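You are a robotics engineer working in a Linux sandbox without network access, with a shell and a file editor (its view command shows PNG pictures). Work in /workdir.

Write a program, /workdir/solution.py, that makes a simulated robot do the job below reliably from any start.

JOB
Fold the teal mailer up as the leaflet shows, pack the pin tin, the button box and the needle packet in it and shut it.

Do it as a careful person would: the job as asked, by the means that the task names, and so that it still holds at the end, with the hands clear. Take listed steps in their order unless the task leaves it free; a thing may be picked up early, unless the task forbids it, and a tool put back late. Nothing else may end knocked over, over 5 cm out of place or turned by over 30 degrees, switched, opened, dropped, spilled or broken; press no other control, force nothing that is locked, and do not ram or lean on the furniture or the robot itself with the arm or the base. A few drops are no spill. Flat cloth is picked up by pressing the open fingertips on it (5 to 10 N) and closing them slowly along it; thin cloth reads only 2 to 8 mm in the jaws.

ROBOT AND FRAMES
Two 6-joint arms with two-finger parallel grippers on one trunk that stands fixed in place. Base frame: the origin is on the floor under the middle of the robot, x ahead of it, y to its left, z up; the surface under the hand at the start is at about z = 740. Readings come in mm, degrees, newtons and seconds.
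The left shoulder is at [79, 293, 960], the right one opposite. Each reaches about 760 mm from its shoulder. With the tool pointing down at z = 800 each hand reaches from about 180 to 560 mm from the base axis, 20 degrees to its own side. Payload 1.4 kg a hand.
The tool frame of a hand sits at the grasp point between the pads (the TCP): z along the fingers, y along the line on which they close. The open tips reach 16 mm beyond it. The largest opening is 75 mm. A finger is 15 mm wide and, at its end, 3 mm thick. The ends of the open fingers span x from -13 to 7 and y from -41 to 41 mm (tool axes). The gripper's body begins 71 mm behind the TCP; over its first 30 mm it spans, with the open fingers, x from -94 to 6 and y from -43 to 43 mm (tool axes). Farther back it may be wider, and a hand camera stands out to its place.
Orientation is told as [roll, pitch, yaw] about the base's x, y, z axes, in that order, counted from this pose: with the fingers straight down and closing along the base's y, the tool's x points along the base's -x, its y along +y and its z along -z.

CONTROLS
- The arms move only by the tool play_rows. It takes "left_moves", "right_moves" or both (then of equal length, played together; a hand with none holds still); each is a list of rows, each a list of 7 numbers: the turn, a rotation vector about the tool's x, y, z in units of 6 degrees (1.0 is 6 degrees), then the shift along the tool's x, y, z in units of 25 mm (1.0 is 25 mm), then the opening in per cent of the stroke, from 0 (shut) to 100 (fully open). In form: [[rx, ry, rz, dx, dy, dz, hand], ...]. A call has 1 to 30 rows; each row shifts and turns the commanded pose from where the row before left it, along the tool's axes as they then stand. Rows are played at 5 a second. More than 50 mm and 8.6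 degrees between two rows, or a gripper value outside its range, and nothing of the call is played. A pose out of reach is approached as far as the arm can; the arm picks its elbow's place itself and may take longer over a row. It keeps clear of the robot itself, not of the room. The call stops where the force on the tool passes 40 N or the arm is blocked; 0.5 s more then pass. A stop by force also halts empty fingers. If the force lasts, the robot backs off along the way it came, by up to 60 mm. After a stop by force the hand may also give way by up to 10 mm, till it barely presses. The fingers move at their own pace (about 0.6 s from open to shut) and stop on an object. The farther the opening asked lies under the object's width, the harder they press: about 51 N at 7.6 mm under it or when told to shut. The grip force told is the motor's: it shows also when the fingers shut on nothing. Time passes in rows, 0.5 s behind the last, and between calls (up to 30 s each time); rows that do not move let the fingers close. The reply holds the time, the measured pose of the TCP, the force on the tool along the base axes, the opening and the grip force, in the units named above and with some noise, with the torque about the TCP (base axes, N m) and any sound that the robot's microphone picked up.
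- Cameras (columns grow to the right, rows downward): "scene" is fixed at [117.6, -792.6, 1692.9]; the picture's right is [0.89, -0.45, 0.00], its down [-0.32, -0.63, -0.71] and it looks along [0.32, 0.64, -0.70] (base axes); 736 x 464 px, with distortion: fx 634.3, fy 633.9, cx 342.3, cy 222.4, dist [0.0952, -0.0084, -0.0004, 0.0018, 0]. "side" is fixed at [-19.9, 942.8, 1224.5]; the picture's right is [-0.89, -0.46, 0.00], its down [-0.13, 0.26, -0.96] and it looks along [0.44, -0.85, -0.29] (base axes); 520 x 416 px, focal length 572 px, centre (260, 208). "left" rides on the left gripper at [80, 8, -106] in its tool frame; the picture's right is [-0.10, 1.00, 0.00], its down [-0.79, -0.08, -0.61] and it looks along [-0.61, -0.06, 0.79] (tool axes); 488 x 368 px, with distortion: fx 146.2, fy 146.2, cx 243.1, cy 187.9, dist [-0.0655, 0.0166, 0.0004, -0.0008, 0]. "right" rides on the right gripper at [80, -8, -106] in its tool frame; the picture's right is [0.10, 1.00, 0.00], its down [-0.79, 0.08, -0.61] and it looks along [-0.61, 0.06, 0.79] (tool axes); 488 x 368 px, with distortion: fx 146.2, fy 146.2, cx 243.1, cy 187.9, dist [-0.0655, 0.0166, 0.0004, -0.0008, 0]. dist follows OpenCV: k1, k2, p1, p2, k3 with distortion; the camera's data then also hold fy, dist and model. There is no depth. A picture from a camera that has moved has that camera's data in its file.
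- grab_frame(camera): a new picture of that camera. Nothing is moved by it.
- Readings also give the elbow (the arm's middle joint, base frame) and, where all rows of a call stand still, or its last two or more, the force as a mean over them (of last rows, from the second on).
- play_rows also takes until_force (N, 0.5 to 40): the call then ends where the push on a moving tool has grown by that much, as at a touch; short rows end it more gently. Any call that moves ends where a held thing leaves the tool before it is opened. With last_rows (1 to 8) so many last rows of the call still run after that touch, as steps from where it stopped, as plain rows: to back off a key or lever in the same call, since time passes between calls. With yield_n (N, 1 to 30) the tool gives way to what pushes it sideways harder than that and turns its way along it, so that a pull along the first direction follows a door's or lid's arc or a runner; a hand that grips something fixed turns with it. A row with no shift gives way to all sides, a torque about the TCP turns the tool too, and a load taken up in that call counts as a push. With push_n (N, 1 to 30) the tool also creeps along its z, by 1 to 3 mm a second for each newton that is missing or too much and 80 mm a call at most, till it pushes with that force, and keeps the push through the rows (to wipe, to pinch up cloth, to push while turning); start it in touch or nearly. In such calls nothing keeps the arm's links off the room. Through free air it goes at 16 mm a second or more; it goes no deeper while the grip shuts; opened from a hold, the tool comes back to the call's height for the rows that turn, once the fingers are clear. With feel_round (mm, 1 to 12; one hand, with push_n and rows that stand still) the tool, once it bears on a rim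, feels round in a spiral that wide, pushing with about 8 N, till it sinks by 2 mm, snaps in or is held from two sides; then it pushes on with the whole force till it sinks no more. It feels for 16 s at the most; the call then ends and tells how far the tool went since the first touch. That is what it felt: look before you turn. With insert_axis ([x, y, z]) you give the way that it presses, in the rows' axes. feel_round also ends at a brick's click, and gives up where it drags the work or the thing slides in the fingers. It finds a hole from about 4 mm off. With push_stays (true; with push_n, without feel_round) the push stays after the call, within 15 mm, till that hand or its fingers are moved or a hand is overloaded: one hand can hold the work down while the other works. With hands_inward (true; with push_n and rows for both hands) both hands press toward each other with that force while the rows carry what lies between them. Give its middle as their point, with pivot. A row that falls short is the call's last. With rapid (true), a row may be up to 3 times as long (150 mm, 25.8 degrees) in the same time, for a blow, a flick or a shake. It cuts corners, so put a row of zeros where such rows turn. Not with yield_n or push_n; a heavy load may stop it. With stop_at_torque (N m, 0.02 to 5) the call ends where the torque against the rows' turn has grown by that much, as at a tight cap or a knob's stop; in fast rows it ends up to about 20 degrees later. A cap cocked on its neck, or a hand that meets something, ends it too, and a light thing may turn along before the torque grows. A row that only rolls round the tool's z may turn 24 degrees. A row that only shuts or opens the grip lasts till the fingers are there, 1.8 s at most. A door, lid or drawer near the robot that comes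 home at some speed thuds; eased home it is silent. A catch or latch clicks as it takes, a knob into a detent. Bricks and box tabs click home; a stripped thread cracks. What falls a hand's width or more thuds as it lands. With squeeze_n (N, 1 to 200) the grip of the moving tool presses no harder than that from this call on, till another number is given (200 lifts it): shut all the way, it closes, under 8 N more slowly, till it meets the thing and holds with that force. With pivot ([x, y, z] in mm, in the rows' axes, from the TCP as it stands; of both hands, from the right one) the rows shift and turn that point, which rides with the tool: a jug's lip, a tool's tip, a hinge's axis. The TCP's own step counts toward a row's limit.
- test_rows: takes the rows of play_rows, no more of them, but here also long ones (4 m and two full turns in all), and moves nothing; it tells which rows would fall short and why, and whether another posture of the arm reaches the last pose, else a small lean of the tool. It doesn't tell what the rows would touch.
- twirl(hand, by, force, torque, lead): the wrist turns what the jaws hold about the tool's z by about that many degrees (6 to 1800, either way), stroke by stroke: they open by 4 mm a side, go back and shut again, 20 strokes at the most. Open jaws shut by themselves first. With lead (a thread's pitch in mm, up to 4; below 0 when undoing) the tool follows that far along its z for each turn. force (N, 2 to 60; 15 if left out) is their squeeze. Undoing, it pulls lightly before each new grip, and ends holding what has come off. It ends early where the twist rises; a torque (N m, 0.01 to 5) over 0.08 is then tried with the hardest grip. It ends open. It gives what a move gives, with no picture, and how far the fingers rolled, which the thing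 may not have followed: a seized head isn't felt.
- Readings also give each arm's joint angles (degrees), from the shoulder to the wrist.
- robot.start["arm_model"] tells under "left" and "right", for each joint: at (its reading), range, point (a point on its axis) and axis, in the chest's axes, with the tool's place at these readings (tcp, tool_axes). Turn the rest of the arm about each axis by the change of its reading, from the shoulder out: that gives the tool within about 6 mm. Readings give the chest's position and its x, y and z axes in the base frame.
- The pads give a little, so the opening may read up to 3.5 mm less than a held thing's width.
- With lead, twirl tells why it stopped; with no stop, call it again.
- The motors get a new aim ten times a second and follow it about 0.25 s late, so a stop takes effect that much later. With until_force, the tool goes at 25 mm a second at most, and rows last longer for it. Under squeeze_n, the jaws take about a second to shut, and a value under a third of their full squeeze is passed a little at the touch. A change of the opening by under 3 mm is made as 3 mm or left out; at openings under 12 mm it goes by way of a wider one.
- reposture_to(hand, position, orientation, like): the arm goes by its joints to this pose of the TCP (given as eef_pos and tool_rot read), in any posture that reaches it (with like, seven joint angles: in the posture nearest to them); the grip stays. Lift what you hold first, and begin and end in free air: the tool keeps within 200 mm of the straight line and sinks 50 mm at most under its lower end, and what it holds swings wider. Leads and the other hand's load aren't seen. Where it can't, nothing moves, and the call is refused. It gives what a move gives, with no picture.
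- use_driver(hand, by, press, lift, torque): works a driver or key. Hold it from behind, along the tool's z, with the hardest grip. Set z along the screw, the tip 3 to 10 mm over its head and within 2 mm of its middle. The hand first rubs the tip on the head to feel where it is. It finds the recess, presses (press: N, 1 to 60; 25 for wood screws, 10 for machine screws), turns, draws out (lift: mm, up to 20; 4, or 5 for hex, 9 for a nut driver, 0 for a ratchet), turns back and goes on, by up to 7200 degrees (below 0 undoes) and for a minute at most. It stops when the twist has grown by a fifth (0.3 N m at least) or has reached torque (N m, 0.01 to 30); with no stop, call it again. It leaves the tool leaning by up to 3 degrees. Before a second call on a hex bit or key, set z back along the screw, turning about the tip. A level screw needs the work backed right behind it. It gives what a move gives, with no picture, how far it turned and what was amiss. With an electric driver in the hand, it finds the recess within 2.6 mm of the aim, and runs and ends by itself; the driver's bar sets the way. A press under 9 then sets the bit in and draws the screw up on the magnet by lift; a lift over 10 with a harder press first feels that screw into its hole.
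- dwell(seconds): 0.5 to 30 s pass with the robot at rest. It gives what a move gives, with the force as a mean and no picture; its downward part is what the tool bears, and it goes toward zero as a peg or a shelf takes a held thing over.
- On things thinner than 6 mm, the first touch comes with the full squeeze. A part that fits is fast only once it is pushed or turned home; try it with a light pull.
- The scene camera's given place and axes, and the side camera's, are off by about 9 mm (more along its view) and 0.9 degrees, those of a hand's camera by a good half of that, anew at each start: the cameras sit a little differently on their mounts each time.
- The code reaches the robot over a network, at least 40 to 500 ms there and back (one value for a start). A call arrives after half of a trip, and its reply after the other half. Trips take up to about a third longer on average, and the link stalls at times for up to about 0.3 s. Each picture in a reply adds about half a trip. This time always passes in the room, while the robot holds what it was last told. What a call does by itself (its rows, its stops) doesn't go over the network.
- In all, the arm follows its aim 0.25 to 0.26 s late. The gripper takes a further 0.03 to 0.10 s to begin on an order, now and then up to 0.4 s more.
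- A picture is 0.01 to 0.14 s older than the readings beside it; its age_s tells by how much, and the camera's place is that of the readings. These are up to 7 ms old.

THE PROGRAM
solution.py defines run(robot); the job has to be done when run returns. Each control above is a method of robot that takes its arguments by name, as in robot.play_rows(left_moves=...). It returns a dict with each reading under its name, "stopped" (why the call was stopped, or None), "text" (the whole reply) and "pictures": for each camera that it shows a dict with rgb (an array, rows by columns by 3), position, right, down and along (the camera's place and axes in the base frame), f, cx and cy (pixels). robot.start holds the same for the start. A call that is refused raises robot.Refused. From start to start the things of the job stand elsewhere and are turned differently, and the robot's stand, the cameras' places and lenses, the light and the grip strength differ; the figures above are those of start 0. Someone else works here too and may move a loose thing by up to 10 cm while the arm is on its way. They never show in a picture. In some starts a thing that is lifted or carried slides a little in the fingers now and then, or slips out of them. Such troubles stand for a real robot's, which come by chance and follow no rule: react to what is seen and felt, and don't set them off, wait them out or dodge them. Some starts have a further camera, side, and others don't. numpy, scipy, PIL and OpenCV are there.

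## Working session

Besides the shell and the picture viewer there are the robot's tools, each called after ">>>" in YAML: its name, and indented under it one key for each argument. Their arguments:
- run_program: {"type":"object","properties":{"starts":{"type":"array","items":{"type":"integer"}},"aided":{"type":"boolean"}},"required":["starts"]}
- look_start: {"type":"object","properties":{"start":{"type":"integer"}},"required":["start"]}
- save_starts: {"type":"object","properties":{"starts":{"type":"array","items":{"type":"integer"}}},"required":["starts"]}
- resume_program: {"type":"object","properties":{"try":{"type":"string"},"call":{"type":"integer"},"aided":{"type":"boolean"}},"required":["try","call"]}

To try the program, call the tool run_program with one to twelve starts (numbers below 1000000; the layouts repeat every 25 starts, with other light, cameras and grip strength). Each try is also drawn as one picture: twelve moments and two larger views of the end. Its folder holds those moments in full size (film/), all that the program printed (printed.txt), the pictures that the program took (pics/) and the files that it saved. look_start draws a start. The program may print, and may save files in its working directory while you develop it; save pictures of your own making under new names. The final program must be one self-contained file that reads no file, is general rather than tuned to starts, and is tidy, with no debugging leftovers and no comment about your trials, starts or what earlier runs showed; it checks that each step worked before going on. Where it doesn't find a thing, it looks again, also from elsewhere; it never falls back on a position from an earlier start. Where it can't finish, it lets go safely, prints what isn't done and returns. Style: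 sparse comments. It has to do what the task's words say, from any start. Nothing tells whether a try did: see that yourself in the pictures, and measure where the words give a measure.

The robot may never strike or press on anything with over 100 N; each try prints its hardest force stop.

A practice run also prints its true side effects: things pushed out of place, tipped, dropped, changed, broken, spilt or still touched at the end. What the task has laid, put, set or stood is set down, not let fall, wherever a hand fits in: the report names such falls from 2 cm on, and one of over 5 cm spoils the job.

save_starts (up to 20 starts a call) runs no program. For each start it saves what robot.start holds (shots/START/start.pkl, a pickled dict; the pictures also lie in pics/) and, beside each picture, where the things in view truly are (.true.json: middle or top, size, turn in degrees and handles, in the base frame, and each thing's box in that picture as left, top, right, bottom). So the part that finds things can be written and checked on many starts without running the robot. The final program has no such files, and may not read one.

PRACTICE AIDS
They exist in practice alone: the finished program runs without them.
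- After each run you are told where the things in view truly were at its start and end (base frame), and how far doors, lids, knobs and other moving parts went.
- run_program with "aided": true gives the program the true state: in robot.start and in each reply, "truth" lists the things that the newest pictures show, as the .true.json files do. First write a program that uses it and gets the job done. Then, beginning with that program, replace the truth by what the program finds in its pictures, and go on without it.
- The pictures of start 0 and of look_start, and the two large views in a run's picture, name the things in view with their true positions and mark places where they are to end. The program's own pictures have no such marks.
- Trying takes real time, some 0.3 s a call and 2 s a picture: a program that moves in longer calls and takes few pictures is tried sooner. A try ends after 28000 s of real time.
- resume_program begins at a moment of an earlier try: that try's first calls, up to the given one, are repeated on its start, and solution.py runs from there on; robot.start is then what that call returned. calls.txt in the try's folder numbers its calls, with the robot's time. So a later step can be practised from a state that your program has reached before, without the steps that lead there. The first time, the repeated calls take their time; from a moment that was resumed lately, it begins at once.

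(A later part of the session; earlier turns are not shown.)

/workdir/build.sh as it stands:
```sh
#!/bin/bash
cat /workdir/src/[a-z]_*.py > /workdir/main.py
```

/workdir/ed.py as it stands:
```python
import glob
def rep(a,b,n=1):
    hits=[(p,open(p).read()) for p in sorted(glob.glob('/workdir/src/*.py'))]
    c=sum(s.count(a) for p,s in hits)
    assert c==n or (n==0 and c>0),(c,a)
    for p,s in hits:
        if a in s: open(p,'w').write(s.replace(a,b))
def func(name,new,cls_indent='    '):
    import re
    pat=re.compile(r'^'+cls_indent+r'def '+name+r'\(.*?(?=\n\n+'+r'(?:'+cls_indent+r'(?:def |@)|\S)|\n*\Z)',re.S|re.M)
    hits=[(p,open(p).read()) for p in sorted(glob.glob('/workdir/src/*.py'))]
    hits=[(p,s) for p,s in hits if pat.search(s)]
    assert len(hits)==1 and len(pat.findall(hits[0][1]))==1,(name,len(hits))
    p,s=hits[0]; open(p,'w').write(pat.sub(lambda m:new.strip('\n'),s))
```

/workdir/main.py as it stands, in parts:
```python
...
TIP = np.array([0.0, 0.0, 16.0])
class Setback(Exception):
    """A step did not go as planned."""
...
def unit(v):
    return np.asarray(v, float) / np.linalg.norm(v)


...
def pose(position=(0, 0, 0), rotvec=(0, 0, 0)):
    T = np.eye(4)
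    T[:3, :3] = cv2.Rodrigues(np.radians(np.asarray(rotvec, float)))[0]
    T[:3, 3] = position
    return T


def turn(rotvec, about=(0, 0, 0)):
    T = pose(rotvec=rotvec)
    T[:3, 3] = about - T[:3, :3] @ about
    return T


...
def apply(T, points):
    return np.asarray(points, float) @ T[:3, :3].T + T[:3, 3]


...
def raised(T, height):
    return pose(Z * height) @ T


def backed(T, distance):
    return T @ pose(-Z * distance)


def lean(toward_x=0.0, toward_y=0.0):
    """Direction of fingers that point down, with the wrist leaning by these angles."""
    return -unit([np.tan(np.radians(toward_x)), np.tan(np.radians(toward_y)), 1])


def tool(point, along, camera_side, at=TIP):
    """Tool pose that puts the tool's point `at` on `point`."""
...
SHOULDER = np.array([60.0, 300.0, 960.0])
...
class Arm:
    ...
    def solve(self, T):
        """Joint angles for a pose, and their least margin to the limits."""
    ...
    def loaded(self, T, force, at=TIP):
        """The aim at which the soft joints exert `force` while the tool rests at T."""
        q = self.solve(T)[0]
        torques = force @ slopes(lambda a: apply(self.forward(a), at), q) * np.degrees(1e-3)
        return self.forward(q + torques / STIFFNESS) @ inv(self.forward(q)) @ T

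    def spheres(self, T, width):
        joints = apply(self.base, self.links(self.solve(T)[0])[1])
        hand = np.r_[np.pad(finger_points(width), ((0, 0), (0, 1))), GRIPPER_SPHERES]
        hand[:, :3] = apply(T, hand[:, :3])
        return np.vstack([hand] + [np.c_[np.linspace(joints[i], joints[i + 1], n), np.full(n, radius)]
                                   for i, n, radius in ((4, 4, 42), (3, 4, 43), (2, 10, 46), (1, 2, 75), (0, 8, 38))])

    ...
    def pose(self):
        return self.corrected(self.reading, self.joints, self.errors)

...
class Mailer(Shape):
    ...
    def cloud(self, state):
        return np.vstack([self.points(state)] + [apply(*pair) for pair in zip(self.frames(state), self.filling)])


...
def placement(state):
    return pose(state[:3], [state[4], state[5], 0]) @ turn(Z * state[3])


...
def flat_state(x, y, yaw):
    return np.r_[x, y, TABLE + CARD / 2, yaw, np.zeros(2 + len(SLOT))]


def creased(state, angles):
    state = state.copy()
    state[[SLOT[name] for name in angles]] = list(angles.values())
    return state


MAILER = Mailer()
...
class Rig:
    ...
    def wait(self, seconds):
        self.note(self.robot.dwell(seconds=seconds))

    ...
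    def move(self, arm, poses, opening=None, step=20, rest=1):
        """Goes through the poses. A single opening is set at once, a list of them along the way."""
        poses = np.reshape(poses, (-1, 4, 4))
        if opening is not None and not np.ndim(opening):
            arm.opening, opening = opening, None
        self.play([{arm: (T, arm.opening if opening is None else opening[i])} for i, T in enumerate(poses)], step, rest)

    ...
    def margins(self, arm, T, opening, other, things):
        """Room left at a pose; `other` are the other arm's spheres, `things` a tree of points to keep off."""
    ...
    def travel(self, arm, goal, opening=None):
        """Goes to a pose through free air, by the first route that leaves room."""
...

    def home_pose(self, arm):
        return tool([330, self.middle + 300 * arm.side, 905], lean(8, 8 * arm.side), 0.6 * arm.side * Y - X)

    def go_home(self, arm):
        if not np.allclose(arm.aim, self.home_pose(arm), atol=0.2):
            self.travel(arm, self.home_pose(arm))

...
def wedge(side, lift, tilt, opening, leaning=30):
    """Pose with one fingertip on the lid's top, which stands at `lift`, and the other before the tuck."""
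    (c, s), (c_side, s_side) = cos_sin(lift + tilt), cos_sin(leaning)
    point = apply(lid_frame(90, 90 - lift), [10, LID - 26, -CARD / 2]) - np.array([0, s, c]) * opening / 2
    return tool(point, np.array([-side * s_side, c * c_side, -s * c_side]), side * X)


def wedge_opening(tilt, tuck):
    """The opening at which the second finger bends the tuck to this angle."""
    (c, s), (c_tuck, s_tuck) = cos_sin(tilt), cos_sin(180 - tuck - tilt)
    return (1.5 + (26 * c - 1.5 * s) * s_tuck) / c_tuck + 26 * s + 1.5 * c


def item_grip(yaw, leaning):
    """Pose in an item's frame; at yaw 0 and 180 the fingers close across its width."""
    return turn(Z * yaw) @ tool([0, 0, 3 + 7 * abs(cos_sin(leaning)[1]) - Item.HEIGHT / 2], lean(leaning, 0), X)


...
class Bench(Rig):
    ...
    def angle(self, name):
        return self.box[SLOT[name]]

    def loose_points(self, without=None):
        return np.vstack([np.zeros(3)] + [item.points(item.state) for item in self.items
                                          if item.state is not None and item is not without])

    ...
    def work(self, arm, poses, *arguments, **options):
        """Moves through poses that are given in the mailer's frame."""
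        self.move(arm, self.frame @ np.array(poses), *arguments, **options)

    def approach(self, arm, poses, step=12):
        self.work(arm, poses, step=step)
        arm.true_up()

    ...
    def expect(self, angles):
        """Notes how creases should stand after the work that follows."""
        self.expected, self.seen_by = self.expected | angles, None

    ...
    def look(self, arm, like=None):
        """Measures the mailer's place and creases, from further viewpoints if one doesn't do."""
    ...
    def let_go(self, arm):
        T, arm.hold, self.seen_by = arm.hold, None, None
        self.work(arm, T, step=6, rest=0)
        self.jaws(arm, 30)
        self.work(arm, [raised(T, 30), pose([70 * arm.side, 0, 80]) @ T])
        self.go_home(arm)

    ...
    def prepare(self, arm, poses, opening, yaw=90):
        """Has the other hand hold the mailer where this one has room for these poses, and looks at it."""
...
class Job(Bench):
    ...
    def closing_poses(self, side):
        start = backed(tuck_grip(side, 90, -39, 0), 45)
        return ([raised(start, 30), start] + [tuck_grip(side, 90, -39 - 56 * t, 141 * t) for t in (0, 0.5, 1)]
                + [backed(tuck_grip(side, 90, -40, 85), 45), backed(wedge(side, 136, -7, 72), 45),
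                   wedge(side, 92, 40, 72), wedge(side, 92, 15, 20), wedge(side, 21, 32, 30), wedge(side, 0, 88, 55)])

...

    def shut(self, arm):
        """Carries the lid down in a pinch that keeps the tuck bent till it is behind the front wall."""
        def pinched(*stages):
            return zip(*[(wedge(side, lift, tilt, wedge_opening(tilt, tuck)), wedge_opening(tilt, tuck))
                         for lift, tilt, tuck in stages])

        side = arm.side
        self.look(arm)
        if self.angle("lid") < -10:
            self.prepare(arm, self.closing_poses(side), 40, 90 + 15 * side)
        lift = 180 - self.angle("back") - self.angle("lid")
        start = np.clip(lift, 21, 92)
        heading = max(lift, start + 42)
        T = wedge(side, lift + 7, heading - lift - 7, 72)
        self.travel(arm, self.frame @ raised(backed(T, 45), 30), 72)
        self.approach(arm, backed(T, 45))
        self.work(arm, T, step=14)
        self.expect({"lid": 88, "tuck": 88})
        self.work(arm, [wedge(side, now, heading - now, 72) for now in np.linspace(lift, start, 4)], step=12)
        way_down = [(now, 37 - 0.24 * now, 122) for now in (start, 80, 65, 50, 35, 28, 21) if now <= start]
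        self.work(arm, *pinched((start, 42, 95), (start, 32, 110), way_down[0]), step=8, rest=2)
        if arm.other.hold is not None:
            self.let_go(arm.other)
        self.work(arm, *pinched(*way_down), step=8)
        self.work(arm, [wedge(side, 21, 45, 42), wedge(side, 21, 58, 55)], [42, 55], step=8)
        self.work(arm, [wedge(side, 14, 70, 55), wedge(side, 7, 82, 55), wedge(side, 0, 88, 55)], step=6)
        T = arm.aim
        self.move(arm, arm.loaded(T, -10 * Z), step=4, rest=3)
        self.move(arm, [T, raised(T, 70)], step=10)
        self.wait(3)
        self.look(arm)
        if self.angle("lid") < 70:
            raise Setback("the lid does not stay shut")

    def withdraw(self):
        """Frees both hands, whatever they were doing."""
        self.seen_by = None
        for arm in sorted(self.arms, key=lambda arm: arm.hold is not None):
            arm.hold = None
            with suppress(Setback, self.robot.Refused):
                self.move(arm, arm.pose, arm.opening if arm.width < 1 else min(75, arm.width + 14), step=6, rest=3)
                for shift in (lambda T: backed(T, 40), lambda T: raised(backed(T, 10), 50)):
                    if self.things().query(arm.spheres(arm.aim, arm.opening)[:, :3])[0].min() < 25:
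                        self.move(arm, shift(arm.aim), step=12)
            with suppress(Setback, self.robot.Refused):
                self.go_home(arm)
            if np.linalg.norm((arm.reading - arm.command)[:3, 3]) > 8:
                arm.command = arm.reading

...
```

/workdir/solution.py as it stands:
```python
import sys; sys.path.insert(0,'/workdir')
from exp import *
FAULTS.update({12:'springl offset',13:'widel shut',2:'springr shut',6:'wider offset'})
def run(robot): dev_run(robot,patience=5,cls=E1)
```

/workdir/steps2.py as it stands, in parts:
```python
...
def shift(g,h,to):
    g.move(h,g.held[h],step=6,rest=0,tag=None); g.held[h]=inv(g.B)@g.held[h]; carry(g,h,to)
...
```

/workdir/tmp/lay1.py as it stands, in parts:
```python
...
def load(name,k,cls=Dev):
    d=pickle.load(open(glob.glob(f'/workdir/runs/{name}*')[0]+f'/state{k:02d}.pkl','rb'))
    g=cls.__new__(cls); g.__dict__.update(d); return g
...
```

```bash
cd /workdir && grep -h -A3 "^\[19\]" runs/07[589]_start*/log.txt | grep -o "tuck [0-9]*/[0-9]*" | tr '\n' ' '; echo; grep -h -A3 "^\[20\]" runs/07[589]_start*/log.txt | grep "look" | grep -o "lid.*" | tr '\n' ';'
python3 - <<'EOF'
from ed import *
rep('''    def home_pose(self, arm):''','''    def within_reach(self, arm, T):
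        """The pose, tipped about the fingertips as far as the reach asks."""
        tip = apply(T, TIP)
        axis = unit(np.cross(Z, apply(arm.mirror, SHOULDER) - tip))
        return max((turn(axis * angle, tip) @ T for angle in (0, 7, 14, -7, 21, -14, 28)),
                   key=lambda option: min(4, arm.solve(option)[1]))

    def home_pose(self, arm):''')
rep("self.move(arm, shift(arm.aim), step=12)","self.move(arm, self.within_reach(arm, shift(arm.aim)), step=12)")
rep("""        self.work(arm, [raised(T, 30), pose([70 * arm.side, 0, 80]) @ T])
""","""        self.move(arm, [self.within_reach(arm, self.frame @ pose(shift) @ T) for shift in (30 * Z, [70 * arm.side, 0, 80])])
""")
rep('''def item_grip(''','''def backstop(side):
    return tool([0, 51.5, 32], lean(52 * side, 22), side * X)


def item_grip(''')
func('shut','''
    def shut(self, arm):
        """Carries the lid down in a pinch that keeps the tuck bent till it is behind the front wall."""
        def at(lift, tilt, opening):
            return wedge(side, lift, tilt, opening, leaning)

        def pinched(*stages):
            return zip(*[(at(lift, tilt, wedge_opening(tilt, tuck)), wedge_opening(tilt, tuck))
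                         for lift, tilt, tuck in stages])

        side, other = arm.side, arm.other
        self.look(arm)
        if self.angle("lid") < -10:
            self.prepare(arm, self.closing_poses(side), 40, 90 + 15 * side)
        elif other.hold is None:
            self.go_home(arm)
            self.travel(other, self.frame @ pose([0, 20, 50]) @ backstop(other.side), 0)
            self.approach(other, pose(12 * Y) @ backstop(other.side))
            self.work(other, backstop(other.side), step=5)
        leaning = max((30, 36, 42, 48), key=lambda angle: min(12, arm.solve(self.frame @ wedge(side, 21, 32, 30, angle))[1]))
        lift = 180 - self.angle("back") - self.angle("lid")
        start = np.clip(lift, 21, 92)
        heading = max(lift, start + 42)
        T = at(lift + 7, heading - lift - 7, 72)
        self.travel(arm, self.frame @ raised(backed(T, 45), 30), 72)
        self.approach(arm, backed(T, 45))
        self.work(arm, T, step=14)
        self.expect({"lid": 88, "tuck": 88})
        self.work(arm, [at(now, heading - now, 72) for now in np.linspace(lift, start, 4)], step=12)
        way_down = [(now, 37 - 0.24 * now, 122) for now in (start, 80, 65, 50, 35, 28, 21) if now <= start]
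        self.work(arm, *pinched((start, 42, 95), (start, 32, 110), way_down[0]), step=8, rest=2)
        if other.hold is not None:
            self.let_go(other)
        self.work(arm, *pinched(*way_down), step=8)
        self.work(arm, [at(21, 45, 42), at(21, 58, 55)], [42, 55], step=8)
        self.work(arm, [at(14, 70, 55), at(7, 82, 55), at(0, 88, 55)], step=6)
        T = arm.aim
        self.move(arm, arm.loaded(T, -10 * Z), step=4, rest=3)
        self.move(arm, [T, raised(T, 70)], step=10)
        self.withdraw_from_backstop
        self.wait(3)
        self.look(arm)
        if self.angle("lid") < 70:
            raise Setback("the lid does not stay shut")
''')
EOF
./build.sh; cat > tmp/shm3.py <<'EOF'
import sys; sys.path.insert(0,'/workdir/tmp')
from lay1 import *
g=load('079_start63',20); a,b=g.arms; loose=cKDTree(g.loose_points())
for place in ((401,-33,100),(390,-100,105),(430,-150,100),(370,20,105)):
  F=placement(flat_state(*place))
  for ll in ((52,22),(45,20),(58,30),(35,35)):
    B=tool([0,51.5,32],lean(-ll[0],ll[1]),-X)
    cl=cKDTree(MAILER.cloud(creased(np.r_[flat_state(*place)[:6],g.box[6:]],{'lid':24,'tuck':82})))
    out=[g.margins(b,F@T,0,a.spheres(g.home_pose(a),75),cl) for T in (B,pose([0,20,50])@B)]
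    o=b.spheres(F@B,0)
    print(place,ll,np.round(out[0]),np.round(out[1][[2,3,6,7]]),[round(g.margins(a,F@T,w,o,loose)[5]) for T,w in ((backed(wedge(1,73,35,72),45),72),(wedge(1,66,42,72),72),(wedge(1,66,21,30),30),(wedge(1,21,32,30),30),(wedge(1,0,88,55),55))])
EOF
python3 tmp/shm3.py
```

```text
tuck 83/84 
lid 83/91 tuck 89/89;lid 92/91 tuck 88/89;lid 81/91 tuck 88/89;lid 90/91 tuck 86/89;lid 82/91 tuck 89/89;lid 82/91 tuck 88/89;lid 80/91 tuck 88/89;lid 88/91 tuck 88/89;lid 81/91 tuck 88/89;lid 89/91 tuck 88/89;lid 81/91 tuck 88/89;lid 79/91 tuck 88/89;lid 27/24 tuck 82/82;lid 90/91 tuck 84/89;lid 92/91 tuck 80;lid 83/91 tuck 88/89;lid 89/91 tuck 86/89;lid 27/24 tuck 86/84;(401, -33, 100) (52, 22) [242. 139.  50. 113.  41. 201.   1. 104.] [ 50. 106.  27.  95.] [26, 0, 23, 65, 44]
(401, -33, 100) (45, 20) [253. 140.  50. 126.  44. 186.   1. 112.] [ 50. 121.  28. 106.] [11, -4, 4, 63, 39]
(401, -33, 100) (58, 30) [236. 139.  31.  87.  30. 215.   1.  86.] [47. 75. 27. 74.] [41, 18, 43, 68, 57]
(401, -33, 100) (35, 35) [256. 143.  24.  91.  45. 180.   2.  85.] [34. 89. 28. 80.] [-2, -1, 37, 68, 62]
(390, -100, 105) (52, 22) [244. 134.  50. 108.  41. 269.   1.  84.] [ 50. 104.  27.  83.] [26, 0, 23, 65, 44]
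(390, -100, 105) (45, 20) [255. 136.  50. 110.  44. 255.   1. 100.] [ 50. 107.  28.  96.] [11, -2, 12, 63, 39]
(390, -100, 105) (58, 30) [237. 134.  46.  86.  30. 284.   1.  72.] [42. 79. 27. 70.] [41, 18, 43, 68, 57]
(390, -100, 105) (35, 35) [274. 139.  25.  46.  45. 250.   2.  54.] [27. 46. 28. 50.] [1, -6, 31, 68, 62]
(430, -150, 100) (52, 22) [221. 131.  50. 136.  41. 304.   1.  64.] [ 50. 129.  27.  61.] [26, 0, 23, 65, 44]
(430, -150, 100) (45, 20) [232. 132.  50. 134.  44. 291.   1.  82.] [ 50. 129.  28.  80.] [11, -2, 16, 63, 39]
(430, -150, 100) (58, 30) [215. 127.  50. 116.  30. 316.   1.  49.] [ 50. 109.  27.  45.] [41, 18, 43, 68, 57]
(430, -150, 100) (35, 35) [235. 135.  43.  64.  45. 278.   2.  68.] [50. 61. 28. 63.] [3, -6, 30, 68, 62]
(370, 20, 105) (52, 22) [256. 142.  39. 119.  41. 166.   1. 107.] [ 43. 112.  27.  98.] [26, 0, 23, 65, 44]
(370, 20, 105) (45, 20) [267. 143.  50. 133.  44. 153.   1. 117.] [ 42. 129.  28. 110.] [11, -6, 3, 63, 39]
(370, 20, 105) (58, 30) [249. 142.  24.  93.  30. 186.   1.  89.] [31. 81. 27. 77.] [41, 18, 43, 68, 57]
(370, 20, 105) (35, 35) [286. 145.   6. 106.  45. 158.   2.  95.] [ 17. 103.  28.  89.] [-2, 1, 38, 68, 62]
```

```bash
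cd /workdir && python3 - <<'EOF'
from ed import *
rep("        self.withdraw_from_backstop\n","")
rep("tool([0, 51.5, 32], lean(52 * side, 22), side * X)","tool([6 * side, 51.5, 26], lean(59 * side, 26), side * X)")
EOF
./build.sh; sed -i 's/for ll in .*/for ll in ((59,26),):/; s/B=tool.*/B=backstop(-1)/' tmp/shm3.py; python3 tmp/shm3.py; (./dr 20 0 3 5 8 > tmp/d1.txt &  ./dr 1 14 19 21 24 > tmp/d2.txt; wait); cat tmp/d1.txt tmp/d2.txt; python3 -m pyflakes main.py; awk 'length>120' main.py | wc -l; awk 'length>130' main.py | wc -l
```

```text
(401, -33, 100) (59, 26) [233. 138.  37.  98.  20. 222.   2.  94.] [50. 85. 24. 82.] [48, 18, 39, 71, 54]
(390, -100, 105) (59, 26) [230. 133.  50. 107.  20. 290.   2.  58.] [50. 99. 24. 55.] [48, 18, 39, 71, 54]
(430, -150, 100) (59, 26) [208. 118.  50. 139.  20. 324.   2.  35.] [ 50. 128.  24.  30.] [48, 18, 39, 71, 54]
(370, 20, 105) (59, 26) [242. 141.  26. 102.  20. 189.   2.  96.] [37. 89. 24. 83.] [48, 18, 39, 71, 54]
== start 20
total 1069.4000000000592
== start 0
total 1115.2000000000646
== start 3
fold the left back ear 68s cpu 7 looks3 l:joint=-0[fold_ear1625, push1382, 32,84,24,66,58,107]
total 1130.0000000000666
== start 5
total 1138.2000000000673
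== start 8
total 1044.0000000000557
== start 1
total 1079.20000000006
== start 14
total 1081.2000000000608
== start 19
total 1091.6000000000615
== start 21
total 1129.800000000065
== start 24
fold the back wall 86s cpu 4 looks4 r~plat=-1[take_lid1518, travel821, -24,33,129,34,28,-24] r~reel=6 l:table=-8 r:plat=2 r:reel=9
total 1103.0000000000618
21
1
python3.13: No module named pyflakes
```

```bash
cd /workdir && cp main.py solution.py && python3 -c "import ast;ast.parse(open('solution.py').read())" && ls runs | grep -E "^07[5-9]" | awk -F'start' '{print $0, $2%25}' | tr '\n' ';'
```

```text
075_start40 15;075_start41 16;075_start42 17;075_start43 18;076_start43 18;077_start0 0;078_start25 0;078_start44 19;078_start45 20;078_start47 22;078_start48 23;078_start49 24;078_start60 10;078_start61 11;079_start45 20;079_start49 24;079_start52 2;079_start54 4;079_start56 6;079_start57 7;079_start62 12;079_start63 13;
```

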